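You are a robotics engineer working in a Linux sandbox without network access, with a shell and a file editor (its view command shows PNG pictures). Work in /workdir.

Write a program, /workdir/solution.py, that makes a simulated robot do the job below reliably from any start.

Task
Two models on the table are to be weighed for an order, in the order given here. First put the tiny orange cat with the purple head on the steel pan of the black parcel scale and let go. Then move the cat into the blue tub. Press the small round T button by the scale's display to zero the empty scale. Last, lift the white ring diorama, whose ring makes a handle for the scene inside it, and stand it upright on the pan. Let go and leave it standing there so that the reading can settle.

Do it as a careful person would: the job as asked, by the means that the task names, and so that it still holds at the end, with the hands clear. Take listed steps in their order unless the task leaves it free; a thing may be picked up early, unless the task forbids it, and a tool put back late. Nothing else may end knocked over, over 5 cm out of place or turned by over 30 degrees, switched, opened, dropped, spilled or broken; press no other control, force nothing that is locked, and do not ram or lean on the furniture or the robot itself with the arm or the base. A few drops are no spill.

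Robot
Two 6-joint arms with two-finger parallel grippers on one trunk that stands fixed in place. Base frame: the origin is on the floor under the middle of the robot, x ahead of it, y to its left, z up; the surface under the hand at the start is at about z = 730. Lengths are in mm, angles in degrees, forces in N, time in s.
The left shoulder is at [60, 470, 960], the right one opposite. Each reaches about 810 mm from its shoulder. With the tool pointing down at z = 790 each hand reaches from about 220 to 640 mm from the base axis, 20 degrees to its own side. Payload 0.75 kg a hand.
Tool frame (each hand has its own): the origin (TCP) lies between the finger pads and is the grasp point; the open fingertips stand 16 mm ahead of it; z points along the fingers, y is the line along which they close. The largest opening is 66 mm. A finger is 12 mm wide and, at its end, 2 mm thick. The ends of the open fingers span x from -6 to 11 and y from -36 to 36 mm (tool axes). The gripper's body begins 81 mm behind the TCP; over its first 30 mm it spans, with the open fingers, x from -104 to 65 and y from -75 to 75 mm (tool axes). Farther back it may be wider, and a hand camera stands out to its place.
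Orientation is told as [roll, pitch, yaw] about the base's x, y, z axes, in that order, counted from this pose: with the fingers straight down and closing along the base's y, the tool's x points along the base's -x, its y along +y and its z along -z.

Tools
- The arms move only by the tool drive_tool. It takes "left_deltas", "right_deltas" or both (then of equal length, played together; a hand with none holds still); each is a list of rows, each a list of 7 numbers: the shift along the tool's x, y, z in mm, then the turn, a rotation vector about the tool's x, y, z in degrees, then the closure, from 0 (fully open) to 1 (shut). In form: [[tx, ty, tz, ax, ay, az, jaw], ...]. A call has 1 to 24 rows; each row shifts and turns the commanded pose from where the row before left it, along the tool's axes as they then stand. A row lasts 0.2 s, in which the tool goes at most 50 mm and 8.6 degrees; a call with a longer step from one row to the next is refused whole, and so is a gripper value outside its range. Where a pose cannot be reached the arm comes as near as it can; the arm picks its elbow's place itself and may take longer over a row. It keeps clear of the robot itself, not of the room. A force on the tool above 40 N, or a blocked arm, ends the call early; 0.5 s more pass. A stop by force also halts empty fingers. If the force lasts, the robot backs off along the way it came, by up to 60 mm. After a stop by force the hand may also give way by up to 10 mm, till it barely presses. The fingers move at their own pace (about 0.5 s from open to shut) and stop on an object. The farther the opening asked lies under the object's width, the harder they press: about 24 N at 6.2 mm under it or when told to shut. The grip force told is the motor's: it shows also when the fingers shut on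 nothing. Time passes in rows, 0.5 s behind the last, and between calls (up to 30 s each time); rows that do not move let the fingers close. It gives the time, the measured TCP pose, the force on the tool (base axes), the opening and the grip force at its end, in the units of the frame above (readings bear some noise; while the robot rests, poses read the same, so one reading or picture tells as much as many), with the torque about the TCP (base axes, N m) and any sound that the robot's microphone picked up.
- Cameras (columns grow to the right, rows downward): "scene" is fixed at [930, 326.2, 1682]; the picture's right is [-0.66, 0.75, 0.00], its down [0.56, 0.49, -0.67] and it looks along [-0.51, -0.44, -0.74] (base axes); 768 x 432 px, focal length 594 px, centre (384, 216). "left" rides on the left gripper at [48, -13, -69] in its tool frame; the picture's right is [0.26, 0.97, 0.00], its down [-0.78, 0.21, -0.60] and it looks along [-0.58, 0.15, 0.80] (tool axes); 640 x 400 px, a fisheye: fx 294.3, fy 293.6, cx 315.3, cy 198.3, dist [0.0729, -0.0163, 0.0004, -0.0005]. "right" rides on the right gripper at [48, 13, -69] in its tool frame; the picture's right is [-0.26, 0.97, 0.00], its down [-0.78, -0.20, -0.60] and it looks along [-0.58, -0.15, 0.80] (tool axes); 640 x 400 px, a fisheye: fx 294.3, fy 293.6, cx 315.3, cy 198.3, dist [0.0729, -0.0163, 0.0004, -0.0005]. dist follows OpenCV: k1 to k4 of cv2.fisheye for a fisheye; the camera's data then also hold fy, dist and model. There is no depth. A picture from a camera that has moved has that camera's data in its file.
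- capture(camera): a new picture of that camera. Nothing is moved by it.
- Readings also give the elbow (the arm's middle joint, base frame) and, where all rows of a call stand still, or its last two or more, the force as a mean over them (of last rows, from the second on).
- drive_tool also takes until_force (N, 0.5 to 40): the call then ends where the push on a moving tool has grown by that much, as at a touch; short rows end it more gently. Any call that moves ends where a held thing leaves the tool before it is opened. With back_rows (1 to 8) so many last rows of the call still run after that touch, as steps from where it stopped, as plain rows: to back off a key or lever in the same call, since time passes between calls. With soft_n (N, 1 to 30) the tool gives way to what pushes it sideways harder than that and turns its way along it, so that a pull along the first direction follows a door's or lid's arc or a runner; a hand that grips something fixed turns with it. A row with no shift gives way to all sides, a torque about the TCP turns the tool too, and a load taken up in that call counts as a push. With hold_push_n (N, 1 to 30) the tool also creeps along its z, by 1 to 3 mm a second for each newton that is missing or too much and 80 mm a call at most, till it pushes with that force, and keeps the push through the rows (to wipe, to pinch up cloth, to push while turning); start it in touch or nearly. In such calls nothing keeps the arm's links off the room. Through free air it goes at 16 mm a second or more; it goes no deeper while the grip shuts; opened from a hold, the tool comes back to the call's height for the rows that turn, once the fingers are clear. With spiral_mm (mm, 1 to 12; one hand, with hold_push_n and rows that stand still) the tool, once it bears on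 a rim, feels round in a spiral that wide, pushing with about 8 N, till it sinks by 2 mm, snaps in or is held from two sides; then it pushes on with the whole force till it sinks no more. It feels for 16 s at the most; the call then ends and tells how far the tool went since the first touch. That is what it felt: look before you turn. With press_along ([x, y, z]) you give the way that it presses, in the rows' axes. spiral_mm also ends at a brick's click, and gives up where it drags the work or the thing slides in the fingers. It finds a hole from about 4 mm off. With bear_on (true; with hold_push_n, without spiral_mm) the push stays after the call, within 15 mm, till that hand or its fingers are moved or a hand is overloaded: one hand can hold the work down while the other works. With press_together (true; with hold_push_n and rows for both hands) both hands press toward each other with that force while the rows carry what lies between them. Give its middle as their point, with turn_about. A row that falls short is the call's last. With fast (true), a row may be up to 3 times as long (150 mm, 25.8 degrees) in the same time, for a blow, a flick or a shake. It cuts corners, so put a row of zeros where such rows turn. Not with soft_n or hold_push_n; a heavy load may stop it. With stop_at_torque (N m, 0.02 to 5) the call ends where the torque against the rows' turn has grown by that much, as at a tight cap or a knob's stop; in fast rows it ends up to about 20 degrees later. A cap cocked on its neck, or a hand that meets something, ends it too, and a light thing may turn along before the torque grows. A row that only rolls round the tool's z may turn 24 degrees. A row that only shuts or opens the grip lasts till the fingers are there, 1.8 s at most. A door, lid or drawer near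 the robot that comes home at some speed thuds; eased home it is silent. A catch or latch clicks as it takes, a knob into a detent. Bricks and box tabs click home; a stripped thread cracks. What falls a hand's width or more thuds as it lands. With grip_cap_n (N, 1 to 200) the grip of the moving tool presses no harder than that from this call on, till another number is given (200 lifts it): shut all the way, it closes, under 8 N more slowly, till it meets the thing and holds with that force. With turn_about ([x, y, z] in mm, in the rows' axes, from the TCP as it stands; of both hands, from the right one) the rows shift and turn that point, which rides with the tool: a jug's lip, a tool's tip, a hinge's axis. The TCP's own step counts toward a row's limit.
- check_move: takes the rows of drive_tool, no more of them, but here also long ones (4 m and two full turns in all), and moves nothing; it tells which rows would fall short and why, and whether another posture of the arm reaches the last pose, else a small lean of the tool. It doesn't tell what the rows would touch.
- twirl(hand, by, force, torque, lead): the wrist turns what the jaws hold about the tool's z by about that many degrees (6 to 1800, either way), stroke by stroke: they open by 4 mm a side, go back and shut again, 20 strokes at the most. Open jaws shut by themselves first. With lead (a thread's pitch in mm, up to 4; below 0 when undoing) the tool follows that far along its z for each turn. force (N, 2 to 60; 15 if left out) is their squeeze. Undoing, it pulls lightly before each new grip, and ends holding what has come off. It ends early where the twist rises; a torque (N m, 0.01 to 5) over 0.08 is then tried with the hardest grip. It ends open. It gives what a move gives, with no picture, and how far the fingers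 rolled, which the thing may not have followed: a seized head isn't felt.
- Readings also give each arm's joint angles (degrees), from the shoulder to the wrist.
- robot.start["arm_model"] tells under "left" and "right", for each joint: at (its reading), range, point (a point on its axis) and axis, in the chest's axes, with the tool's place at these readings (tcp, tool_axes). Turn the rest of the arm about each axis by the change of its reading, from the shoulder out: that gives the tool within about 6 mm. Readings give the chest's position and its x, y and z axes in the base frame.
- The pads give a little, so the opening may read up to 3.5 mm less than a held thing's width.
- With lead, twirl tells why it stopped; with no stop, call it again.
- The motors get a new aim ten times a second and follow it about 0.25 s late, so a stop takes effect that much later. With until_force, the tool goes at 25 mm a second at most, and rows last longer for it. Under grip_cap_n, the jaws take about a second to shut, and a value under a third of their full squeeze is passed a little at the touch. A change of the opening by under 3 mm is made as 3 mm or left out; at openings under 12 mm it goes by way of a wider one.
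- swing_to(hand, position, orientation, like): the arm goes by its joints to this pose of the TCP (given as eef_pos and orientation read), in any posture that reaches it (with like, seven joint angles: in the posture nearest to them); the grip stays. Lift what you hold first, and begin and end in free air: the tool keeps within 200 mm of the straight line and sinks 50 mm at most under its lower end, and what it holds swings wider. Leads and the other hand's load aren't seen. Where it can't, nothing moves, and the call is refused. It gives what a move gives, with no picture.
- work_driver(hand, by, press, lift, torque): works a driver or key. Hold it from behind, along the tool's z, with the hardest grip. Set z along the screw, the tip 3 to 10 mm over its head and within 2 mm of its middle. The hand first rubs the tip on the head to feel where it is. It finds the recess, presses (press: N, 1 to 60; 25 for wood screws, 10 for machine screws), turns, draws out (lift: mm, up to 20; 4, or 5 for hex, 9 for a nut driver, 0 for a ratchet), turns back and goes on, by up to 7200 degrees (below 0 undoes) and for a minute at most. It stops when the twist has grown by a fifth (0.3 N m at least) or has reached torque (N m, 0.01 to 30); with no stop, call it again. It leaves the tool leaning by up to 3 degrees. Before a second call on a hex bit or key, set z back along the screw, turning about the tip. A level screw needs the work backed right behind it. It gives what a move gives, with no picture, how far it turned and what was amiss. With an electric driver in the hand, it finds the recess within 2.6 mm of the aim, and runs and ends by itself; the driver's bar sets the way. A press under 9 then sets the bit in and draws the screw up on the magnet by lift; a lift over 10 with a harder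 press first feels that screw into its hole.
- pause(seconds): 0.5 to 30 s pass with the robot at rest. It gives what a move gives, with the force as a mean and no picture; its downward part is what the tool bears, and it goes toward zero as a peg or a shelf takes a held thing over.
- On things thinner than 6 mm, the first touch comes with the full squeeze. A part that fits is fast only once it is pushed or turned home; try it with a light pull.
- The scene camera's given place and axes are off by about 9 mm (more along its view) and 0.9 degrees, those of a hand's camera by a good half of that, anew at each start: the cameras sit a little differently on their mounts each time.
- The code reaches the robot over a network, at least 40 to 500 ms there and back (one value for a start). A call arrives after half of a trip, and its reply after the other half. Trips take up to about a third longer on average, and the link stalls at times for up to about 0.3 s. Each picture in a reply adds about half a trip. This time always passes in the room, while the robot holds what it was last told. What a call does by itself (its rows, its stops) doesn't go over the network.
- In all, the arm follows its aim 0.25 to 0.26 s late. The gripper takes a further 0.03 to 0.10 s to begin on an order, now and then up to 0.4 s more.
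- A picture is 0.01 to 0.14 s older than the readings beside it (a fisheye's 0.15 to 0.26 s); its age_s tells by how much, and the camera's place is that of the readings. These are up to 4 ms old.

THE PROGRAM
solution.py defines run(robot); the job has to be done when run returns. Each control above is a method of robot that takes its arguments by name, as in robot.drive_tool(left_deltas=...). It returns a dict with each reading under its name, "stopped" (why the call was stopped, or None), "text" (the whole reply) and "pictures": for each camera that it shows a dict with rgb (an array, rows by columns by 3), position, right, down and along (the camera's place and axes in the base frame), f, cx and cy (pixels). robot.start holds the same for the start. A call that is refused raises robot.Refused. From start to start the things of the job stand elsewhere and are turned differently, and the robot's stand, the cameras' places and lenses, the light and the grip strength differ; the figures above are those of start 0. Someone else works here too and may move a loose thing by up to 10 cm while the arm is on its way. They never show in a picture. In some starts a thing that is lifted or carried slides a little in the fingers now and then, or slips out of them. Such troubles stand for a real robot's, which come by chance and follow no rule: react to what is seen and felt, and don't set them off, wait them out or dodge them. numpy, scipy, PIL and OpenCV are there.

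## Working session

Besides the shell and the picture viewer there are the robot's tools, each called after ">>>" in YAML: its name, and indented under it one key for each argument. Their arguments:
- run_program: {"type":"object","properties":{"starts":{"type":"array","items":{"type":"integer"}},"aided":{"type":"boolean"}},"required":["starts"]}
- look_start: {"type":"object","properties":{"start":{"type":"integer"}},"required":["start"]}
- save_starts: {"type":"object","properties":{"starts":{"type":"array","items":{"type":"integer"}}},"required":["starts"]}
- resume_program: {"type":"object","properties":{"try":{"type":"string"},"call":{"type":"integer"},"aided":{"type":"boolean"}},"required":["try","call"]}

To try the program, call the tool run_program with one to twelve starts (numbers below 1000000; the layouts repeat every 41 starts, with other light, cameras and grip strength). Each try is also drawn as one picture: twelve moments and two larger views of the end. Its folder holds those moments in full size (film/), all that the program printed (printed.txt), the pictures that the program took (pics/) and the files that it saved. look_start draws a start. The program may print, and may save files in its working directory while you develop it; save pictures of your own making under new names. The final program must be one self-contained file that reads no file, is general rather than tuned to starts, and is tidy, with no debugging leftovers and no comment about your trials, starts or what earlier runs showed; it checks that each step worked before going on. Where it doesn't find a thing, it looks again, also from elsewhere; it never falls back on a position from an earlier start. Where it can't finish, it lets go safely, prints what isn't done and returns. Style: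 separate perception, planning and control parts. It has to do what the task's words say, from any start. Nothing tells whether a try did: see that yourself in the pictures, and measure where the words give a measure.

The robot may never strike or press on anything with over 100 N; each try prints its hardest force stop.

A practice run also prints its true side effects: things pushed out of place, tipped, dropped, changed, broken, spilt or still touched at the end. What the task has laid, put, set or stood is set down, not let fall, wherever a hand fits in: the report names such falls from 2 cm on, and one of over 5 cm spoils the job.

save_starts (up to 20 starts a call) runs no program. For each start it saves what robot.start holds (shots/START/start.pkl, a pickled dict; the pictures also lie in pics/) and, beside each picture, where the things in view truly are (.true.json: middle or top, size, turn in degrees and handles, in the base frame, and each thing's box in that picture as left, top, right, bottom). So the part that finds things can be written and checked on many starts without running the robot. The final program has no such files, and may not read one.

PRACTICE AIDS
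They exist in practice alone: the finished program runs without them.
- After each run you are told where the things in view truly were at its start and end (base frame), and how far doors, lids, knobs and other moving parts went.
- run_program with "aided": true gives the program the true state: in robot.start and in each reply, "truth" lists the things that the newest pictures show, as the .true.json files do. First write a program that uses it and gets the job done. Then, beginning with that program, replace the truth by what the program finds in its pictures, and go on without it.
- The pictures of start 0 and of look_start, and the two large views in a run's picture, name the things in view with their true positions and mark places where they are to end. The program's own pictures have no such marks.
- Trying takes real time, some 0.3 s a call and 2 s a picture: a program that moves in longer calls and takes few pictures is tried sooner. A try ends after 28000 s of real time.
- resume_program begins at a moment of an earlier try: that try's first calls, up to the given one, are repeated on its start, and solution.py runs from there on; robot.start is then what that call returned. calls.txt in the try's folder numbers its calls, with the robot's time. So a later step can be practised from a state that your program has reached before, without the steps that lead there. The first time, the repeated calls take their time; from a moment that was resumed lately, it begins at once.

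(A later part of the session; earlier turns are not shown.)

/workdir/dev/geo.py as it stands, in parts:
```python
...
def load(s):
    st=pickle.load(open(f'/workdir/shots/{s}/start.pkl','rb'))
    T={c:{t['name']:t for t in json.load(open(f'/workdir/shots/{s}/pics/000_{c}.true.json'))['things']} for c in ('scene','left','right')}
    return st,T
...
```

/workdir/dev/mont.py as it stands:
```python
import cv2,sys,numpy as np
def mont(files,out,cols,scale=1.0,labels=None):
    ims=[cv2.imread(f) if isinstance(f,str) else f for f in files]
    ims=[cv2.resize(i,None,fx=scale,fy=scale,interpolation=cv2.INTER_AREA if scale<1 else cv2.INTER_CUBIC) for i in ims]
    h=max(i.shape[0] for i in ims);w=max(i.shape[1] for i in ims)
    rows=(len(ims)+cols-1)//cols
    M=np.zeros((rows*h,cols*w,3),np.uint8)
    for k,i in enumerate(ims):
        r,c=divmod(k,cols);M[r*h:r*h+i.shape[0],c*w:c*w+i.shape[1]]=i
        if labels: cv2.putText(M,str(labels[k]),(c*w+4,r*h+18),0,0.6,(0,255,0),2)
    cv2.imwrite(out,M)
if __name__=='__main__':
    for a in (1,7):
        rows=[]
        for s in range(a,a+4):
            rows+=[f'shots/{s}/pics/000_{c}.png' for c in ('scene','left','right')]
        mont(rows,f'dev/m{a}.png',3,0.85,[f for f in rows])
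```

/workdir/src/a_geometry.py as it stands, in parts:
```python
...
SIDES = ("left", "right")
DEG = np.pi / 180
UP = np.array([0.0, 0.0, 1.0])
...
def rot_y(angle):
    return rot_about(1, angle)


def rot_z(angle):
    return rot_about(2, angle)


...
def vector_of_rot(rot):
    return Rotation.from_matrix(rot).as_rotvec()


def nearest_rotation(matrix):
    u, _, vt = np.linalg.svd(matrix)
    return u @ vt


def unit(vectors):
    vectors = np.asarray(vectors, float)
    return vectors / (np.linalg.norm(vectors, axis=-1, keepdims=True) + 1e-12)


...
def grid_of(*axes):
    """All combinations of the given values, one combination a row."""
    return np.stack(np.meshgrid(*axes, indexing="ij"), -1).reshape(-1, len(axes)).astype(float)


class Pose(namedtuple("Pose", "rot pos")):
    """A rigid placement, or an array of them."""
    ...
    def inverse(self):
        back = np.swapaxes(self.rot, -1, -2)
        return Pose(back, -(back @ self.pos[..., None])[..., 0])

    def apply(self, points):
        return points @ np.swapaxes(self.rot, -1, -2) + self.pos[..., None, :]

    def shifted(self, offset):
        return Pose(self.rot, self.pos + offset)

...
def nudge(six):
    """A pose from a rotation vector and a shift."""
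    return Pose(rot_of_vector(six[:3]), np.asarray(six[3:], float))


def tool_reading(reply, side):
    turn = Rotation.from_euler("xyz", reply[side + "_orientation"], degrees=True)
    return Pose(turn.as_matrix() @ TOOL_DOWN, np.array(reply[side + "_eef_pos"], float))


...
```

>>> run_program:
  starts: [0,4,9,17,23,25]
  aided: true

```text
start 0: the program ran to its end; ended at 155 s after 71 calls; force stops 0; side effects: none; picture: runs/005_start0/film.png
truly, at the start (base frame, mm): model cat middle [329.0, 164.0, 750.0], turned 49.0 degrees; parcel scale pan top [438.0, -220.0, 748.0], turned -90.0 degrees; sorting tub middle [748.0, -259.0, 770.0], turned -85.0 degrees; parcel scale tare button middle [334.0, -275.0, 749.0], slid to -0.0 (shut 0.0, open 2.0); ring diorama middle [504.0, 32.0, 829.0], turned 4.0 degrees; parcel scale middle [420.0, -220.0, 739.0], turned -90.0 degrees; model turtle middle [386.0, 142.0, 738.0], turned -121.0 degrees; model mushroom middle [465.0, 123.0, 761.0], turned -105.0 degrees; model penguin middle [385.0, 200.0, 747.0], turned -144.0 degrees; model frog middle [450.0, 190.0, 745.0], turned -142.0 degrees; model crystal middle [495.0, 229.0, 751.0], turned -139.0 degrees
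truly, at the end (base frame, mm): model cat middle [329.0, 164.0, 750.0], turned 49.0 degrees; parcel scale pan top [438.0, -220.0, 748.0], turned -90.0 degrees; sorting tub middle [748.0, -259.0, 770.0], turned -85.0 degrees; parcel scale tare button middle [334.0, -275.0, 749.0], slid to -0.0 (shut 0.0, open 2.0); ring diorama middle [504.0, 32.0, 829.0], turned 4.0 degrees; model mushroom middle [465.0, 123.0, 761.0], turned -105.0 degrees; model frog middle [450.0, 190.0, 745.0], turned -142.0 degrees; model turtle middle [386.0, 142.0, 738.0], turned -121.0 degrees; first jointed lizard sixth link middle [610.0, 102.0, 735.0], turned to -14.0 degrees (shut -30.0, open 30.0); model crystal middle [495.0, 229.0, 751.0], turned -139.0 degrees; second jointed lizard sixth link middle [645.0, 70.0, 735.0], turned to -14.0 degrees (shut -30.0, open 30.0); first jointed lizard fifth link middle [638.0, 114.0, 736.0], turned to -22.0 degrees (shut -30.0, open 30.0); model penguin middle [385.0, 200.0, 747.0], turned -144.0 degrees; second jointed lizard fifth link middle [672.0, 71.0, 735.0], turned to -22.0 degrees (shut -30.0, open 30.0); first jointed lizard fourth link middle [660.0, 133.0, 736.0], turned to -16.0 degrees (shut -30.0, open 30.0); first jointed lizard third link middle [674.0, 158.0, 737.0], turned to 8.0 degrees (shut -30.0, open 30.0)
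truly, parts that move: parcel scale tare button slides from 0 (shut) to 2 (open) mm: -0 at the start, -0 to -0 on the way, -0 at the end; first jointed lizard first link turns from -30 (shut) to 30 (open) degrees: 14 at the start, 14 to 14 on the way, 14 at the end; first jointed lizard second link turns from -30 (shut) to 30 (open) degrees: 18 at the start, 18 to 18 on the way, 18 at the end; first jointed lizard third link turns from -30 (shut) to 30 (open) degrees: 8 at the start, 8 to 8 on the way, 8 at the end; first jointed lizard sixth link turns from -30 (shut) to 30 (open) degrees: -14 at the start, -14 to -14 on the way, -14 at the end; first jointed lizard fourth link turns from -30 (shut) to 30 (open) degrees: -16 at the start, -16 to -16 on the way, -16 at the end; first jointed lizard fifth link turns from -30 (shut) to 30 (open) degrees: -22 at the start, -22 to -22 on the way, -22 at the end; second jointed lizard sixth link turns from -30 (shut) to 30 (open) degrees: -14 at the start, -14 to -14 on the way, -14 at the end
only 0 ring
only 0 cat

start 4: the program ran to its end; ended at 161 s after 72 calls; force stops 0; side effects: none; picture: runs/005_start4/film.png
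truly, at the start (base frame, mm): model cat middle [317.0, 109.0, 750.0], turned 155.0 degrees; parcel scale pan top [438.0, -170.0, 748.0], turned -90.0 degrees; sorting tub middle [691.0, -187.0, 770.0], turned 94.0 degrees; parcel scale tare button middle [334.0, -225.0, 749.0], slid to -0.0 (shut 0.0, open 2.0); ring diorama middle [538.0, 26.0, 829.0], turned 169.0 degrees; model mushroom middle [465.0, 173.0, 761.0], turned -105.0 degrees; model turtle middle [386.0, 192.0, 738.0], turned -121.0 degrees; model penguin middle [385.0, 250.0, 747.0], turned -144.0 degrees; model frog middle [450.0, 240.0, 745.0], turned -142.0 degrees; parcel scale middle [420.0, -170.0, 739.0], turned -90.0 degrees; model crystal middle [495.0, 279.0, 751.0], turned -139.0 degrees; first jointed lizard sixth link middle [610.0, 152.0, 735.0], turned to -14.0 degrees (shut -30.0, open 30.0); second jointed lizard sixth link middle [645.0, 120.0, 735.0], turned to -14.0 degrees (shut -30.0, open 30.0); first jointed lizard fifth link middle [638.0, 164.0, 736.0], turned to -22.0 degrees (shut -30.0, open 30.0); second jointed lizard fifth link middle [672.0, 121.0, 735.0], turned to -22.0 degrees (shut -30.0, open 30.0); first jointed lizard fourth link middle [660.0, 183.0, 736.0], turned to -16.0 degrees (shut -30.0, open 30.0)
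truly, at the end (base frame, mm): model cat middle [317.0, 109.0, 750.0], turned 155.0 degrees; parcel scale pan top [438.0, -170.0, 748.0], turned -90.0 degrees; sorting tub middle [691.0, -187.0, 770.0], turned 94.0 degrees; parcel scale tare button middle [334.0, -225.0, 749.0], slid to -0.0 (shut 0.0, open 2.0); ring diorama middle [538.0, 26.0, 829.0], turned 169.0 degrees; model mushroom middle [465.0, 173.0, 761.0], turned -105.0 degrees; first jointed lizard sixth link middle [610.0, 152.0, 735.0], turned to -14.0 degrees (shut -30.0, open 30.0); model frog middle [450.0, 240.0, 745.0], turned -142.0 degrees; model crystal middle [495.0, 279.0, 751.0], turned -139.0 degrees; first jointed lizard fifth link middle [638.0, 164.0, 736.0], turned to -22.0 degrees (shut -30.0, open 30.0); model turtle middle [386.0, 192.0, 738.0], turned -121.0 degrees; second jointed lizard sixth link middle [645.0, 120.0, 735.0], turned to -14.0 degrees (shut -30.0, open 30.0); first jointed lizard fourth link middle [660.0, 183.0, 736.0], turned to -16.0 degrees (shut -30.0, open 30.0); model penguin middle [385.0, 250.0, 747.0], turned -144.0 degrees; second jointed lizard fifth link middle [672.0, 121.0, 735.0], turned to -22.0 degrees (shut -30.0, open 30.0); first jointed lizard third link middle [674.0, 208.0, 737.0], turned to 8.0 degrees (shut -30.0, open 30.0)
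truly, parts that move: parcel scale tare button slides from 0 (shut) to 2 (open) mm: -0 at the start, -0 to -0 on the way, -0 at the end; first jointed lizard sixth link turns from -30 (shut) to 30 (open) degrees: -14 at the start, -14 to -14 on the way, -14 at the end; second jointed lizard sixth link turns from -30 (shut) to 30 (open) degrees: -14 at the start, -14 to -14 on the way, -14 at the end; first jointed lizard fifth link turns from -30 (shut) to 30 (open) degrees: -22 at the start, -22 to -22 on the way, -22 at the end; second jointed lizard fifth link turns from -30 (shut) to 30 (open) degrees: -22 at the start, -22 to -22 on the way, -22 at the end; first jointed lizard fourth link turns from -30 (shut) to 30 (open) degrees: -16 at the start, -16 to -16 on the way, -16 at the end; first jointed lizard second link turns from -30 (shut) to 30 (open) degrees: 18 at the start, 18 to 18 on the way, 18 at the end; first jointed lizard first link turns from -30 (shut) to 30 (open) degrees: 14 at the start, 14 to 14 on the way, 14 at the end
only 0 ring
only 0 cat

start 9: the program ran to its end; ended at 189 s after 93 calls; force stops 0; side effects: none; picture: runs/005_start9/film.png
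truly, at the start (base frame, mm): model cat middle [277.0, 216.0, 750.0], turned -157.0 degrees; parcel scale pan top [388.0, -170.0, 748.0], turned -90.0 degrees; sorting tub middle [675.0, -238.0, 770.0], turned -20.0 degrees; parcel scale tare button middle [284.0, -225.0, 749.0], slid to -0.0 (shut 0.0, open 2.0); ring diorama middle [435.0, 54.0, 829.0], turned -171.0 degrees; model mushroom middle [415.0, 173.0, 761.0], turned -105.0 degrees; parcel scale middle [370.0, -170.0, 739.0], turned -90.0 degrees; model turtle middle [336.0, 192.0, 738.0], turned -121.0 degrees; model frog middle [400.0, 240.0, 745.0], turned -142.0 degrees; model penguin middle [335.0, 250.0, 747.0], turned -144.0 degrees; first jointed lizard sixth link middle [560.0, 152.0, 735.0], turned to -14.0 degrees (shut -30.0, open 30.0); model crystal middle [445.0, 279.0, 751.0], turned -139.0 degrees; second jointed lizard sixth link middle [595.0, 120.0, 735.0], turned to -14.0 degrees (shut -30.0, open 30.0); first jointed lizard fifth link middle [588.0, 164.0, 736.0], turned to -22.0 degrees (shut -30.0, open 30.0); second jointed lizard fifth link middle [622.0, 121.0, 735.0], turned to -22.0 degrees (shut -30.0, open 30.0); first jointed lizard fourth link middle [610.0, 183.0, 736.0], turned to -16.0 degrees (shut -30.0, open 30.0)
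truly, at the end (base frame, mm): model cat middle [277.0, 216.0, 750.0], turned -157.0 degrees; parcel scale pan top [388.0, -170.0, 748.0], turned -90.0 degrees; sorting tub middle [675.0, -238.0, 770.0], turned -20.0 degrees; parcel scale tare button middle [284.0, -225.0, 749.0], slid to -0.0 (shut 0.0, open 2.0); ring diorama middle [435.0, 54.0, 829.0], turned -171.0 degrees; model penguin middle [335.0, 250.0, 747.0], turned -144.0 degrees; model turtle middle [336.0, 192.0, 738.0], turned -121.0 degrees; model mushroom middle [415.0, 173.0, 761.0], turned -105.0 degrees; model frog middle [400.0, 240.0, 745.0], turned -142.0 degrees; model crystal middle [445.0, 279.0, 751.0], turned -139.0 degrees; first jointed lizard sixth link middle [560.0, 152.0, 735.0], turned to -14.0 degrees (shut -30.0, open 30.0); first jointed lizard fifth link middle [588.0, 164.0, 736.0], turned to -22.0 degrees (shut -30.0, open 30.0); second jointed lizard sixth link middle [595.0, 120.0, 735.0], turned to -14.0 degrees (shut -30.0, open 30.0); first jointed lizard fourth link middle [610.0, 183.0, 736.0], turned to -16.0 degrees (shut -30.0, open 30.0); first jointed lizard third link middle [624.0, 208.0, 737.0], turned to 8.0 degrees (shut -30.0, open 30.0); second jointed lizard fifth link middle [622.0, 121.0, 735.0], turned to -22.0 degrees (shut -30.0, open 30.0)
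truly, parts that move: parcel scale tare button slides from 0 (shut) to 2 (open) mm: -0 at the start, -0 to -0 on the way, -0 at the end; first jointed lizard sixth link turns from -30 (shut) to 30 (open) degrees: -14 at the start, -14 to -14 on the way, -14 at the end; second jointed lizard sixth link turns from -30 (shut) to 30 (open) degrees: -14 at the start, -14 to -14 on the way, -14 at the end; first jointed lizard fifth link turns from -30 (shut) to 30 (open) degrees: -22 at the start, -22 to -22 on the way, -22 at the end; second jointed lizard fifth link turns from -30 (shut) to 30 (open) degrees: -22 at the start, -22 to -22 on the way, -22 at the end; first jointed lizard fourth link turns from -30 (shut) to 30 (open) degrees: -16 at the start, -16 to -16 on the way, -16 at the end; first jointed lizard first link turns from -30 (shut) to 30 (open) degrees: 14 at the start, 14 to 14 on the way, 14 at the end; first jointed lizard second link turns from -30 (shut) to 30 (open) degrees: 18 at the start, 18 to 18 on the way, 18 at the end

start 17: the program ran to its end; ended at 152 s after 78 calls; force stops 0; side effects: none; picture: runs/005_start17/film.png
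truly, at the start (base frame, mm): model cat middle [324.0, 109.0, 750.0], turned -8.0 degrees; parcel scale pan top [438.0, -220.0, 748.0], turned -90.0 degrees; sorting tub middle [769.0, -293.0, 770.0], turned 159.0 degrees; parcel scale tare button middle [334.0, -275.0, 749.0], slid to -0.0 (shut 0.0, open 2.0); ring diorama middle [395.0, -32.0, 829.0], turned -36.0 degrees; model mushroom middle [465.0, 123.0, 761.0], turned -105.0 degrees; model turtle middle [386.0, 142.0, 738.0], turned -121.0 degrees; model penguin middle [385.0, 200.0, 747.0], turned -144.0 degrees; model frog middle [450.0, 190.0, 745.0], turned -142.0 degrees; model crystal middle [495.0, 229.0, 751.0], turned -139.0 degrees; parcel scale middle [420.0, -220.0, 739.0], turned -90.0 degrees; first jointed lizard sixth link middle [610.0, 102.0, 735.0], turned to -14.0 degrees (shut -30.0, open 30.0); second jointed lizard sixth link middle [645.0, 70.0, 735.0], turned to -14.0 degrees (shut -30.0, open 30.0); first jointed lizard fifth link middle [638.0, 114.0, 736.0], turned to -22.0 degrees (shut -30.0, open 30.0); first jointed lizard fourth link middle [660.0, 133.0, 736.0], turned to -16.0 degrees (shut -30.0, open 30.0); second jointed lizard fifth link middle [672.0, 71.0, 735.0], turned to -22.0 degrees (shut -30.0, open 30.0)
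truly, at the end (base frame, mm): model cat middle [324.0, 109.0, 750.0], turned -8.0 degrees; parcel scale pan top [438.0, -220.0, 748.0], turned -90.0 degrees; sorting tub middle [769.0, -293.0, 770.0], turned 159.0 degrees; parcel scale tare button middle [334.0, -275.0, 749.0], slid to -0.0 (shut 0.0, open 2.0); ring diorama middle [395.0, -32.0, 829.0], turned -36.0 degrees; model mushroom middle [465.0, 123.0, 761.0], turned -105.0 degrees; model turtle middle [386.0, 142.0, 738.0], turned -121.0 degrees; model penguin middle [385.0, 200.0, 747.0], turned -144.0 degrees; model frog middle [450.0, 190.0, 745.0], turned -142.0 degrees; model crystal middle [495.0, 229.0, 751.0], turned -139.0 degrees; parcel scale middle [420.0, -220.0, 739.0], turned -90.0 degrees; first jointed lizard sixth link middle [610.0, 102.0, 735.0], turned to -14.0 degrees (shut -30.0, open 30.0); first jointed lizard fifth link middle [638.0, 114.0, 736.0], turned to -22.0 degrees (shut -30.0, open 30.0); second jointed lizard sixth link middle [645.0, 70.0, 735.0], turned to -14.0 degrees (shut -30.0, open 30.0); first jointed lizard fourth link middle [660.0, 133.0, 736.0], turned to -16.0 degrees (shut -30.0, open 30.0); second jointed lizard fifth link middle [672.0, 71.0, 735.0], turned to -22.0 degrees (shut -30.0, open 30.0)
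truly, parts that move: parcel scale tare button slides from 0 (shut) to 2 (open) mm: -0 at the start, -0 to -0 on the way, -0 at the end; first jointed lizard sixth link turns from -30 (shut) to 30 (open) degrees: -14 at the start, -14 to -14 on the way, -14 at the end; second jointed lizard sixth link turns from -30 (shut) to 30 (open) degrees: -14 at the start, -14 to -14 on the way, -14 at the end; first jointed lizard fifth link turns from -30 (shut) to 30 (open) degrees: -22 at the start, -22 to -22 on the way, -22 at the end; first jointed lizard fourth link turns from -30 (shut) to 30 (open) degrees: -16 at the start, -16 to -16 on the way, -16 at the end; second jointed lizard fifth link turns from -30 (shut) to 30 (open) degrees: -22 at the start, -22 to -22 on the way, -22 at the end; first jointed lizard first link turns from -30 (shut) to 30 (open) degrees: 14 at the start, 14 to 14 on the way, 14 at the end; first jointed lizard second link turns from -30 (shut) to 30 (open) degrees: 18 at the start, 18 to 18 on the way, 18 at the end
only 0 cat

start 23: the program ran to its end; ended at 162 s after 83 calls; force stops 0; side effects: none; picture: runs/005_start23/film.png
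truly, at the start (base frame, mm): model cat middle [314.0, 153.0, 750.0], turned -146.0 degrees; parcel scale pan top [438.0, -170.0, 748.0], turned -90.0 degrees; sorting tub middle [684.0, -208.0, 770.0], turned 175.0 degrees; parcel scale tare button middle [334.0, -225.0, 749.0], slid to -0.0 (shut 0.0, open 2.0); ring diorama middle [572.0, 68.0, 829.0], turned 108.0 degrees; model mushroom middle [465.0, 173.0, 761.0], turned -105.0 degrees; parcel scale middle [420.0, -170.0, 739.0], turned -90.0 degrees; model turtle middle [386.0, 192.0, 738.0], turned -121.0 degrees; model penguin middle [385.0, 250.0, 747.0], turned -144.0 degrees; model frog middle [450.0, 240.0, 745.0], turned -142.0 degrees; model crystal middle [495.0, 279.0, 751.0], turned -139.0 degrees; first jointed lizard sixth link middle [610.0, 152.0, 735.0], turned to -14.0 degrees (shut -30.0, open 30.0); second jointed lizard sixth link middle [645.0, 120.0, 735.0], turned to -14.0 degrees (shut -30.0, open 30.0); first jointed lizard fifth link middle [638.0, 164.0, 736.0], turned to -22.0 degrees (shut -30.0, open 30.0); second jointed lizard fifth link middle [672.0, 121.0, 735.0], turned to -22.0 degrees (shut -30.0, open 30.0); first jointed lizard fourth link middle [660.0, 183.0, 736.0], turned to -16.0 degrees (shut -30.0, open 30.0)
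truly, at the end (base frame, mm): model cat middle [314.0, 153.0, 750.0], turned -146.0 degrees; parcel scale pan top [438.0, -170.0, 748.0], turned -90.0 degrees; sorting tub middle [684.0, -208.0, 770.0], turned 175.0 degrees; parcel scale tare button middle [334.0, -225.0, 749.0], slid to -0.0 (shut 0.0, open 2.0); ring diorama middle [572.0, 68.0, 829.0], turned 108.0 degrees; model penguin middle [385.0, 250.0, 747.0], turned -144.0 degrees; model turtle middle [386.0, 192.0, 738.0], turned -121.0 degrees; model mushroom middle [465.0, 173.0, 761.0], turned -105.0 degrees; model frog middle [450.0, 240.0, 745.0], turned -142.0 degrees; model crystal middle [495.0, 279.0, 751.0], turned -139.0 degrees; first jointed lizard sixth link middle [610.0, 152.0, 735.0], turned to -14.0 degrees (shut -30.0, open 30.0); first jointed lizard fifth link middle [638.0, 164.0, 736.0], turned to -22.0 degrees (shut -30.0, open 30.0); second jointed lizard sixth link middle [645.0, 120.0, 735.0], turned to -14.0 degrees (shut -30.0, open 30.0); first jointed lizard fourth link middle [660.0, 183.0, 736.0], turned to -16.0 degrees (shut -30.0, open 30.0); parcel scale middle [420.0, -170.0, 739.0], turned -90.0 degrees; first jointed lizard third link middle [674.0, 208.0, 737.0], turned to 8.0 degrees (shut -30.0, open 30.0)
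truly, parts that move: parcel scale tare button slides from 0 (shut) to 2 (open) mm: -0 at the start, -0 to -0 on the way, -0 at the end; first jointed lizard sixth link turns from -30 (shut) to 30 (open) degrees: -14 at the start, -14 to -14 on the way, -14 at the end; second jointed lizard sixth link turns from -30 (shut) to 30 (open) degrees: -14 at the start, -14 to -14 on the way, -14 at the end; first jointed lizard fifth link turns from -30 (shut) to 30 (open) degrees: -22 at the start, -22 to -22 on the way, -22 at the end; second jointed lizard fifth link turns from -30 (shut) to 30 (open) degrees: -22 at the start, -22 to -22 on the way, -22 at the end; first jointed lizard fourth link turns from -30 (shut) to 30 (open) degrees: -16 at the start, -16 to -16 on the way, -16 at the end; first jointed lizard second link turns from -30 (shut) to 30 (open) degrees: 18 at the start, 18 to 18 on the way, 18 at the end; first jointed lizard first link turns from -30 (shut) to 30 (open) degrees: 14 at the start, 14 to 14 on the way, 14 at the end
only 0 ring

start 25: the program ran to its end; ended at 170 s after 74 calls; force stops 0; side effects: none; picture: runs/005_start25/film.png
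truly, at the start (base frame, mm): model cat middle [327.0, 39.0, 750.0], turned -109.0 degrees; parcel scale pan top [438.0, -170.0, 748.0], turned -90.0 degrees; sorting tub middle [705.0, -230.0, 770.0], turned 54.0 degrees; parcel scale tare button middle [334.0, -225.0, 749.0], slid to -0.0 (shut 0.0, open 2.0); ring diorama middle [507.0, 15.0, 829.0], turned 22.0 degrees; parcel scale middle [420.0, -170.0, 739.0], turned -90.0 degrees; model turtle middle [386.0, 192.0, 738.0], turned -121.0 degrees; model mushroom middle [465.0, 173.0, 761.0], turned -105.0 degrees; model penguin middle [385.0, 250.0, 747.0], turned -144.0 degrees; model frog middle [450.0, 240.0, 745.0], turned -142.0 degrees; model crystal middle [495.0, 279.0, 751.0], turned -139.0 degrees
truly, at the end (base frame, mm): model cat middle [327.0, 39.0, 750.0], turned -109.0 degrees; parcel scale pan top [438.0, -170.0, 748.0], turned -90.0 degrees; sorting tub middle [705.0, -230.0, 770.0], turned 54.0 degrees; parcel scale tare button middle [334.0, -225.0, 749.0], slid to -0.0 (shut 0.0, open 2.0); ring diorama middle [507.0, 15.0, 829.0], turned 22.0 degrees; model mushroom middle [465.0, 173.0, 761.0], turned -105.0 degrees; first jointed lizard sixth link middle [610.0, 152.0, 735.0], turned to -14.0 degrees (shut -30.0, open 30.0); second jointed lizard sixth link middle [645.0, 120.0, 735.0], turned to -14.0 degrees (shut -30.0, open 30.0); model turtle middle [386.0, 192.0, 738.0], turned -121.0 degrees; first jointed lizard fifth link middle [638.0, 164.0, 736.0], turned to -22.0 degrees (shut -30.0, open 30.0); model frog middle [450.0, 240.0, 745.0], turned -142.0 degrees; second jointed lizard fifth link middle [672.0, 121.0, 735.0], turned to -22.0 degrees (shut -30.0, open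 30.0); ring diorama middle [770.0, 20.0, 829.0], turned -145.0 degrees; first jointed lizard fourth link middle [660.0, 183.0, 736.0], turned to -16.0 degrees (shut -30.0, open 30.0); model crystal middle [495.0, 279.0, 751.0], turned -139.0 degrees; model penguin middle [385.0, 250.0, 747.0], turned -144.0 degrees
truly, parts that move: parcel scale tare button slides from 0 (shut) to 2 (open) mm: -0 at the start, -0 to -0 on the way, -0 at the end; first jointed lizard second link turns from -30 (shut) to 30 (open) degrees: 18 at the start, 18 to 18 on the way, 18 at the end; first jointed lizard first link turns from -30 (shut) to 30 (open) degrees: 14 at the start, 14 to 14 on the way, 14 at the end; first jointed lizard third link turns from -30 (shut) to 30 (open) degrees: 8 at the start, 8 to 8 on the way, 8 at the end; first jointed lizard sixth link turns from -30 (shut) to 30 (open) degrees: -14 at the start, -14 to -14 on the way, -14 at the end; first jointed lizard fourth link turns from -30 (shut) to 30 (open) degrees: -16 at the start, -16 to -16 on the way, -16 at the end; first jointed lizard fifth link turns from -30 (shut) to 30 (open) degrees: -22 at the start, -22 to -22 on the way, -22 at the end; second jointed lizard sixth link turns from -30 (shut) to 30 (open) degrees: -14 at the start, -14 to -14 on the way, -14 at the end
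only 0 cat
```

```bash
cd /workdir; cat > src/b_pictures.py <<'E'

# ======================================================================================
# Perception: pictures and the outlines of the things
# ======================================================================================

# Colour measures in which a thing stands out from the wooden top, whatever the exposure.
CHANNELS = {
    "dark": lambda r, g, b: b - 2 * r,
    "bright": lambda r, g, b: g,
    "black": lambda r, g, b: -r,
    "white": lambda r, g, b: np.maximum(2 * np.minimum(np.minimum(r, g), b) - np.maximum(np.maximum(r, g), b), 0),
    "blue": lambda r, g, b: np.maximum(b - r, -20),
}


class Picture:
    """One picture with its lens, the camera's pose as read and, on a hand, the arm's state."""

    def __init__(self, camera, data, q=None, opening=None):
        self.camera, self.q, self.opening = camera, q, opening
        self.rgb = np.asarray(data["rgb"])
        axes = np.stack([data["right"], data["down"], data["along"]], 1)
        self.read_pose = Pose(nearest_rotation(axes), np.array(data["position"], float))
        self.focal = np.array([data["f"], data.get("fy", data["f"])])
        self.centre = np.array([data["cx"], data["cy"]])
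        self.fisheye = np.array(data["dist"]) if data.get("model") == "fisheye" else None
        self.hidden = np.zeros(self.rgb.shape[:2], np.uint8)
        self._channels = {}

    def channel(self, name):
        if name not in self._channels:
            smooth = cv2.GaussianBlur(self.rgb.astype(np.float32), (0, 0), 0.7)
            self._channels[name] = CHANNELS[name](*cv2.split(smooth))
        return self._channels[name]

    def _stretch(self, angle):
        return 1 + np.polyval(np.append(self.fisheye[::-1], 0), angle ** 2)

    def project(self, points):
        """Pixels of points that are given in the camera's frame."""
        side = np.hypot(points[..., 0], points[..., 1]) + 1e-9
        if self.fisheye is None:
            gain = 1 / np.maximum(points[..., 2], 1e-3)
        else:
            angle = np.minimum(np.arctan2(side, points[..., 2]), 1.5)
            gain = angle * self._stretch(angle) / side
        return points[..., :2] * gain[..., None] * self.focal + self.centre

    def rays(self, pixels):
        """Unit directions in the camera's frame."""
        flat = (np.asarray(pixels, float) - self.centre) / self.focal
        radius = np.linalg.norm(flat, axis=-1, keepdims=True) + 1e-9
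        angle = np.arctan(radius)
        if self.fisheye is not None:
            for _ in range(10):
                angle = radius / self._stretch(angle)
        return np.concatenate([flat / radius * np.sin(angle), np.cos(angle)], -1)

    def nearest(self, image, pixels):
        col = np.clip(pixels[..., 0] + 0.5, 0, image.shape[1] - 1).astype(int)
        row = np.clip(pixels[..., 1] + 0.5, 0, image.shape[0] - 1).astype(int)
        return image[row, col]

    def inside(self, pixels):
        size = np.array(self.rgb.shape[1::-1])
        framed = ((pixels > 2) & (pixels < size - 3)).all(-1)
        if self.fisheye is not None:
            framed &= np.linalg.norm(pixels - self.centre, axis=-1) < 0.53 * size[0]
        return framed

    def shows(self, pixels):
        return self.inside(pixels) & (self.nearest(self.hidden, pixels) == 0)

    def hide(self, points, grow=3):
        """Marks the part of the picture that a convex body covers (points in the camera's frame)."""
        hull = cv2.convexHull(np.clip(self.project(points), -5000, 5000).astype(np.int32))
        cv2.fillConvexPoly(self.hidden, hull, 1)
        cv2.polylines(self.hidden, [hull], True, 1, 2 * grow + 1)


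class Edges(namedtuple("Edges", "point along face_a face_b outward channel")):
    """Points on a thing's edges. An edge shows as an outline where just one of its faces is seen;
    there its colour measure drops in the outward direction."""

    @staticmethod
    def of(point, along, face_a, face_b, channel, outward=None):
        outward = np.add(face_a, face_b) if outward is None else outward
        vectors = [np.broadcast_to(unit(v), point.shape) for v in (along, face_a, face_b, outward)]
        return Edges(point, *vectors, np.full(len(point), channel, object))

    @staticmethod
    def join(parts):
        return Edges(*(np.concatenate(column) for column in zip(*parts)))

    def pick(self, index):
        return Edges(*(column[index] for column in self))

    def on_outline(self, eye):
        """Which points lie on the outline, for eyes (..., 3) in the thing's frame."""
        sees = [eye @ face.T > (self.point * face).sum(1) for face in (self.face_a, self.face_b)]
        return sees[0] != sees[1]


def rounded_rectangle(half_x, half_y, radius, spacing, z=0.0):
    """Points on a level rounded rectangle, and their outward normals."""
    points, normals = [], []
    for quarter, (ahead, aside) in enumerate([(half_x, half_y), (half_y, half_x)] * 2):
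        count = max(2, round(2 * (aside - radius) / spacing))
        run = (np.arange(count) + 0.5) / count * 2 - 1
        bend = np.array([22.5, 67.5] if radius else []) * DEG
        corner = np.stack([np.cos(bend), np.sin(bend), 0 * bend], 1)
        turn = rot_z(quarter * np.pi / 2)
        points += [grid_of([ahead], run * (aside - radius), [z]) @ turn.T,
                   (corner * radius + [ahead - radius, aside - radius, z]) @ turn.T]
        normals += [np.tile(turn[:, 0], (count, 1)), corner @ turn.T]
    return np.vstack(points), np.vstack(normals)


def marking(points, normals, channel):
    """The border of something printed on a level face."""
    return Edges.of(points, np.cross(UP, normals), UP, -UP, channel, normals)


# The scale's frame: origin on the table under its middle, x from the display to the far end.
SCALE_HALF = np.array([110.0, 85.0])
SCALE_HEIGHT = 18.0
PAN_MIDDLE = np.array([18.0, 0.0, SCALE_HEIGHT])
PAN_HALF = np.array([70.0, 73.0])
DISPLAY_MIDDLE = np.array([-86.0, 0.0, 19.0])
DISPLAY_HALF = np.array([12.1, 30.1])
BUTTON_TOP = np.array([-86.0, -55.0, 21.0])
BUTTON_RADIUS = 8.5

# The ring's frame: origin on the table under its middle, y along its axis.
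RING_RADIUS, RING_HALF_WIDTH, RING_WALL = 95.0, 22.5, 8.0
RING_MIDDLE = np.array([0.0, 0.0, 103.0])
RING_FOOT_HALF = np.array([55.0, 32.0, 4.0])

# The tub's frame: origin on the table under its middle, y along its length.
TUB_HALF = np.array([90.0, 125.0])
TUB_HEIGHT, TUB_TAPER, TUB_FLOOR = 80.0, 5.0, 3.0

# A finger, in the tool's frame: its tip edge and how its sides flare with the distance from the tip.
FINGER_TIP_Z = 16.0
FINGER_TIP_X = (-1.8, 8.1)
FINGER_FLARE_X = (-0.17, 0.26)
FINGER_BACK = (0.6, 0.23)
FINGER_GAP = (0.0, 0.0)


def scale_edges():
    top, normal = rounded_rectangle(*SCALE_HALF, 21.0, 9.0, SCALE_HEIGHT)
    display, facing = rounded_rectangle(*DISPLAY_HALF, 0.0, 5.0)
    around = rot_z(np.arange(12) * np.pi / 6)[..., 0]
    return Edges.join([marking(top, normal, "dark"),
                       marking(display + DISPLAY_MIDDLE, facing, "bright"),
                       marking(around * BUTTON_RADIUS + BUTTON_TOP, around, "bright")])


def ring_edges():
    step, axis = 5 * DEG, np.array([0.0, 1.0, 0.0])
    angle = np.arange(-140 * DEG, 141 * DEG, step)
    radial, before, after = (rot_y(angle + shift)[..., 2] for shift in (0, -step / 2, step / 2))
    band = RING_MIDDLE + RING_RADIUS * radial
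    rims = [Edges.of(band + side * RING_HALF_WIDTH * axis, np.cross(axis, radial), radial, side * axis, "white")
            for side in (-1, 1)]
    horizons = [Edges.of(band + across * RING_HALF_WIDTH * axis, axis, before, after, "white")
                for across in np.linspace(-0.8, 0.8, 5)]
    return Edges.join(rims + horizons)


def tub_edges():
    top, normal = rounded_rectangle(*TUB_HALF, 14.0, 12.0, TUB_HEIGHT)
    wall, along = normal * TUB_HEIGHT - UP * TUB_TAPER, np.cross(UP, normal)
    return Edges.join([Edges.of(top, along, UP, unit(wall), "blue"),
                       Edges.of(top - TUB_HEIGHT * UP - TUB_TAPER * normal, along, -UP, unit(wall), "blue")])


def finger_line(side, opening, depth, front, outer):
    """Points on one of a finger's four long edges, at these distances from its tip."""
    depth = np.asarray(depth, float)
    across = opening / 2 + FINGER_GAP[0] + FINGER_GAP[1] * depth + outer * (FINGER_BACK[0] + FINGER_BACK[1] * depth)
    return np.stack([FINGER_TIP_X[front] + FINGER_FLARE_X[front] * depth, side * across, FINGER_TIP_Z - depth], -1)


def finger_edges(opening):
    """The fingers' outline as a hand's own camera sees it."""
    parts, to_camera = [], np.array([1.0, 0.0, -1.0])
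    for side in (-1, 1):
        ends = [finger_line(side, opening, 0, front, 0) for front in (0, 1)]
        lines = [(np.linspace(*ends, 7)[1:-1], [0, -side, 1]),
                 (finger_line(side, opening, np.linspace(3, 50, 14), 0, 0), [-1, -side, 0]),
                 (finger_line(side, opening, np.linspace(3, 36, 12), 1, 1), [1, 0.3 * side, 0.3])]
        parts += [Edges.of(line, line[-1] - line[0], to_camera, -to_camera, "black", outward)
                  for line, outward in lines]
    return Edges.join(parts)


# ======================================================================================
# Perception: fitting an outline to a picture
# ======================================================================================

Match = namedtuple("Match", "point pixel normal found")


def match_edges(picture, edges, pose, reach, least_step=25.0):
    """Looks across each outline point, `reach` pixels either way, for the step in its colour measure."""
    edges = edges.pick(edges.on_outline(pose.inverse().pos))
    pixel, ahead, beside = (picture.project(pose.apply(edges.point + 0.1 * shift))
                            for shift in (0, edges.along, edges.outward))
    normal = unit((ahead - pixel)[:, ::-1] * [1, -1])
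    normal *= np.where(((beside - pixel) * normal).sum(1) < 0, -1, 1)[:, None]
    offsets = np.arange(-reach - 1.5, reach + 1.6, 0.25)
    probes = pixel[:, None] + normal[:, None] * offsets[:, None]
    profile = np.zeros(probes.shape[:2])
    for name in set(edges.channel):
        rows = edges.channel == name
        profile[rows] = ndimage.map_coordinates(picture.channel(name), probes[rows].T[::-1], order=1, mode="nearest").T
    step = (profile[:, :-10] - profile[:, 10:]) * picture.shows(probes[:, 5:-5])
    best = (step * (1 - 0.3 * (offsets[5:-5] / reach) ** 2)).argmax(1)
    found = (step[np.arange(len(best)), best] > least_step) & (best > 0) & (best < step.shape[1] - 1)
    seen = picture.shows(pixel)
    return Match(edges.point[seen], (pixel + normal * offsets[best + 5, None])[seen], normal[seen], found[seen])


def misfit(picture, match, pose):
    return ((picture.project(pose.apply(match.point)) - match.pixel) * match.normal).sum(1)


def misfit_slopes(picture, match, pose):
    """How the misfits change with a small turn and shift in the camera's frame."""
    points = pose.apply(match.point)
    moved = picture.project(points[:, None] + 0.01 * np.eye(3)) - picture.project(points)[:, None]
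    gradient = (moved * match.normal[:, None]).sum(2) / 0.01
    return np.hstack([np.cross(points, gradient), gradient])


Fit = namedtuple("Fit", "pose support seen slopes misfits")


def fit_outline(picture, edges, guess, spread, reaches):
    """Refines a thing's pose in the camera's frame. `spread` says how far it may turn and shift
    about its own origin. The support is the share of the outline in view that the picture confirms."""
    pose = guess
    for reach in reaches:
        match = match_edges(picture, edges, pose, reach)
        width = max(reach / 4, 0.6)
        for _ in range(4):
            error = misfit(picture, match, pose)
            weight = match.found / np.sqrt(1 + (error / width) ** 2) / width
            lever = np.cross(pose.pos, pose.rot.T).T
            own = np.block([[pose.rot, np.zeros((3, 3))], [lever, pose.rot]])
            away = guess.inverse() @ pose
            system = np.vstack([misfit_slopes(picture, match, pose) @ own * weight[:, None], np.diag(1 / spread)])
            target = np.concatenate([error * weight, np.append(vector_of_rot(away.rot), away.pos) / spread])
            pose = pose @ nudge(-np.linalg.lstsq(system, target, rcond=None)[0])
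    error = misfit(picture, match, pose)
    good = match.found & (np.abs(error) < 1.3)
    whole = max(edges.on_outline(pose.inverse().pos).sum(), 1)
    return Fit(pose, good.sum() / max(len(good), 1), len(good) / whole,
               misfit_slopes(picture, match, pose)[good], error[good])


def outline_score(picture, edges, poses, probe):
    """For many poses: how well the colour drops from `probe` mm inside the outline to as far outside."""
    active = edges.on_outline(poses.inverse().pos)
    inner, outer = (picture.project(poses.apply(edges.point + side * probe * edges.outward)) for side in (-1, 1))
    step = np.zeros(active.shape)
    for name in set(edges.channel):
        cols, image = edges.channel == name, picture.channel(name)
        step[:, cols] = picture.nearest(image, inner[:, cols]) - picture.nearest(image, outer[:, cols])
    usable = active & picture.shows(inner) & picture.shows(outer)
    merit = np.clip(step / 50, -0.5, 1) - 0.25
    return (merit * usable).sum(1) / np.maximum(active.sum(1), 1)

E
cat > dev/c8.py <<'E'
# finger geometry from the three-opening pictures
import sys,pickle,glob;sys.path[:0]=['dev','.']
import lib as S,numpy as np,cv2
from lib import *
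from mont import mont
np.set_printoptions(precision=2,suppress=True,linewidth=200)
G=[]
for d in sorted(glob.glob('runs/005_*')):
    st,pics,_=pickle.load(open(d+'/log.pkl','rb'))
    for h in SIDES:
        M=tool_reading(st,h).inverse()@Picture(h,st['pictures'][h]).read_pose
        G.append(dict(M=M,P=[Picture(h,p,None,r[h+'_grip_width']) for c,tag,r,p,_ in pics if c==h and tag=='finger']))
for s in range(60):
    st=pickle.load(open(f'shots/{s}/start.pkl','rb'));h='left'
    G.append(dict(M=tool_reading(st,h).inverse()@Picture(h,st['pictures'][h]).read_pose,P=[Picture(h,st['pictures'][h],None,st[h+'_grip_width'])]))
def setg(g): S.FINGER_TIP_X=tuple(g[:2]);S.FINGER_FLARE_X=tuple(g[2:4]);S.FINGER_BACK=tuple(g[4:6]);S.FINGER_GAP=tuple(g[6:8])
g=np.array([-1.8,8.1,-.17,.26,.6,.23,0,0]);setg(g)
for a in G:
    p=a['P'][0];e=finger_edges(p.opening);sh=grid_of(*[np.arange(-15,16,2.)]*3);base=a['M'].inverse()
    sc=outline_score(p,e,Pose(np.broadcast_to(base.rot,(len(sh),3,3)),base.pos+sh),1.5)
    f=fit_outline(p,e,base.shifted(sh[sc.argmax()]),np.array([.03]*3+[4]*3),(8,5,3));a['pose']=f.pose;a['sup']=f.support
G=[a for a in G if a['sup']>.6];print(len(G),[p.opening for p in G[0]['P']])
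X=np.array([np.r_[vector_of_rot((a['pose']@a['M']).rot),(a['pose']@a['M']).pos] for a in G])
from scipy.sparse import lil_matrix
pr=np.array([.4*DEG]*3+[4,4,6])
for reach in(8,5,3,3):
    Ms=[]
    for a,x in zip(G,X):
        L=[]
        for p in a['P']:
            e=finger_edges(p.opening);m=match_edges(p,e,nudge(x)@a['M'].inverse(),reach,40)
            idx=np.array([np.abs(e.point-q).sum(1).argmin() for q in m.point])[m.found]
            if p.opening<50: k=~((idx%31>=25));m=Match(*[c[m.found][k] for c in m]);idx=idx[k]
            else: m=Match(*[c[m.found] for c in m])
            L.append((idx,m))
        Ms.append(L)
    def f(z):
        setg(z[:8]);out=[]
        for k,(a,L) in enumerate(zip(G,Ms)):
            x=z[8+6*k:14+6*k];T=nudge(x)@a['M'].inverse()
            r=np.concatenate([misfit(p,m._replace(point=finger_edges(p.opening).point[i]),T) for p,(i,m) in zip(a['P'],L)])/(reach/8)
            out.append(np.r_[np.sign(r)*np.sqrt(np.log1p(r*r)),x/pr])
        f.n=[len(o) for o in out];return np.concatenate(out)
    z=np.r_[g,X.ravel()];f(z);Sp=lil_matrix((sum(f.n),len(z)));Sp[:,:8]=1;c=0
    for k,n in enumerate(f.n): Sp[c:c+n,8+6*k:14+6*k]=1;c+=n
    for it in range(6):
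        r0=f(z);J=np.zeros((len(r0),len(z)));eps=1e-5
        for j in range(8): d=z.copy();d[j]+=eps;J[:,j]=(f(d)-r0)/eps
        for j in range(6):
            d=z.copy();d[8+j::6]+=eps;col=(f(d)-r0)/eps;c=0
            for k,n in enumerate(f.n): J[c:c+n,8+6*k+j]=col[c:c+n];c+=n
        st=np.linalg.lstsq(J,-r0,rcond=None)[0];al=1
        while al>.01 and (f(z+al*st)**2).sum()>(r0**2).sum(): al/=2
        z=z+al*st
    g=z[:8];X=z[8:].reshape(-1,6);setg(g);u=np.r_[[1/DEG]*3,1,1,1]
    print(np.round(g,3).tolist(),np.median(abs(f(z)))*reach/8,X.mean(0)*u,X.std(0)*u)
print(X[:12]*u)
ims=[]
for a,x in list(zip(G,X))[:2]:
  for p in a['P'][:3]:
    T=nudge(x)@a['M'].inverse();im=cv2.resize((255*(p.rgb[...,::-1]/255.)**.6).astype('uint8'),None,fx=1,fy=1)
    for side in(-1,1):
      for fr in(0,1):
        for ou in(0,1):
          for u in p.project(T.apply(finger_line(side,p.opening,np.arange(0,91,10),fr,ou))): cv2.circle(im,(int(u[0]+.5),int(u[1]+.5)),2,(255*ou,255*fr,255),-1)
    ims.append(im)
mont(ims,'dev/a.png',3,1)
E
cat > dev/build.sh <<'E'
cd /workdir; cat src/[a-e]*.py > lib.py
E
sh dev/build.sh; time python3 dev/c8.py
```

```text
71 [65.9, 40.0, 17.0, 65.9]
[0.283, 10.214, -0.328, 0.213, 1.319, 0.31, -0.144, 0.082] 0.15244454188872283 [-0.01 -0.01  0.07  0.53 -0.41  1.47] [0.24 0.2  0.31 2.82 2.77 7.24]
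[0.192, 9.979, -0.361, 0.202, 2.021, 0.328, -0.025, 0.099] 0.12881060514020337 [ 0.06 -0.17 -0.04  0.88 -0.35  1.75] [0.23 0.24 0.32 2.91 2.85 7.29]
[0.183, 9.937, -0.363, 0.202, 2.15, 0.328, -0.024, 0.101] 0.08659999168415174 [ 0.1  -0.2  -0.04  0.94 -0.29  1.76] [0.27 0.27 0.33 2.91 2.84 7.3 ]
[0.181, 9.935, -0.363, 0.201, 2.146, 0.332, -0.024, 0.101] 0.05441921130975371 [ 0.1  -0.2  -0.05  0.92 -0.3   1.75] [0.26 0.28 0.33 2.91 2.85 7.3 ]
[[ -0.07  -0.27  -0.39  -1.75   1.01   0.55]
 [ -0.44  -0.17   0.42   3.87  -2.81   6.5 ]
 [  0.44  -0.1    0.5    4.79  -0.65 -10.46]
 [ -0.01   0.04  -0.25  -2.71  -5.68  -2.96]
 [  0.21  -0.21   0.02   2.22  -1.12   2.6 ]
 [  0.39   0.2    0.25   0.65   0.02   3.33]
 [ -0.13   0.05   0.51  -2.27  -2.1   13.54]
 [  0.53   0.27  -0.03   0.79  -5.02  19.13]
 [  0.01  -0.44  -0.37  -1.78  -1.12  -0.9 ]
 [ -0.54   0.28   0.41   0.42   2.02   5.98]
 [ -0.18  -0.28  -0.33  -1.39  -1.82  11.74]
 [  0.29   0.3   -0.43   4.88  -2.5   -0.05]]
real	0m29.441s
user	0m33.032s
sys	0m1.026s
```

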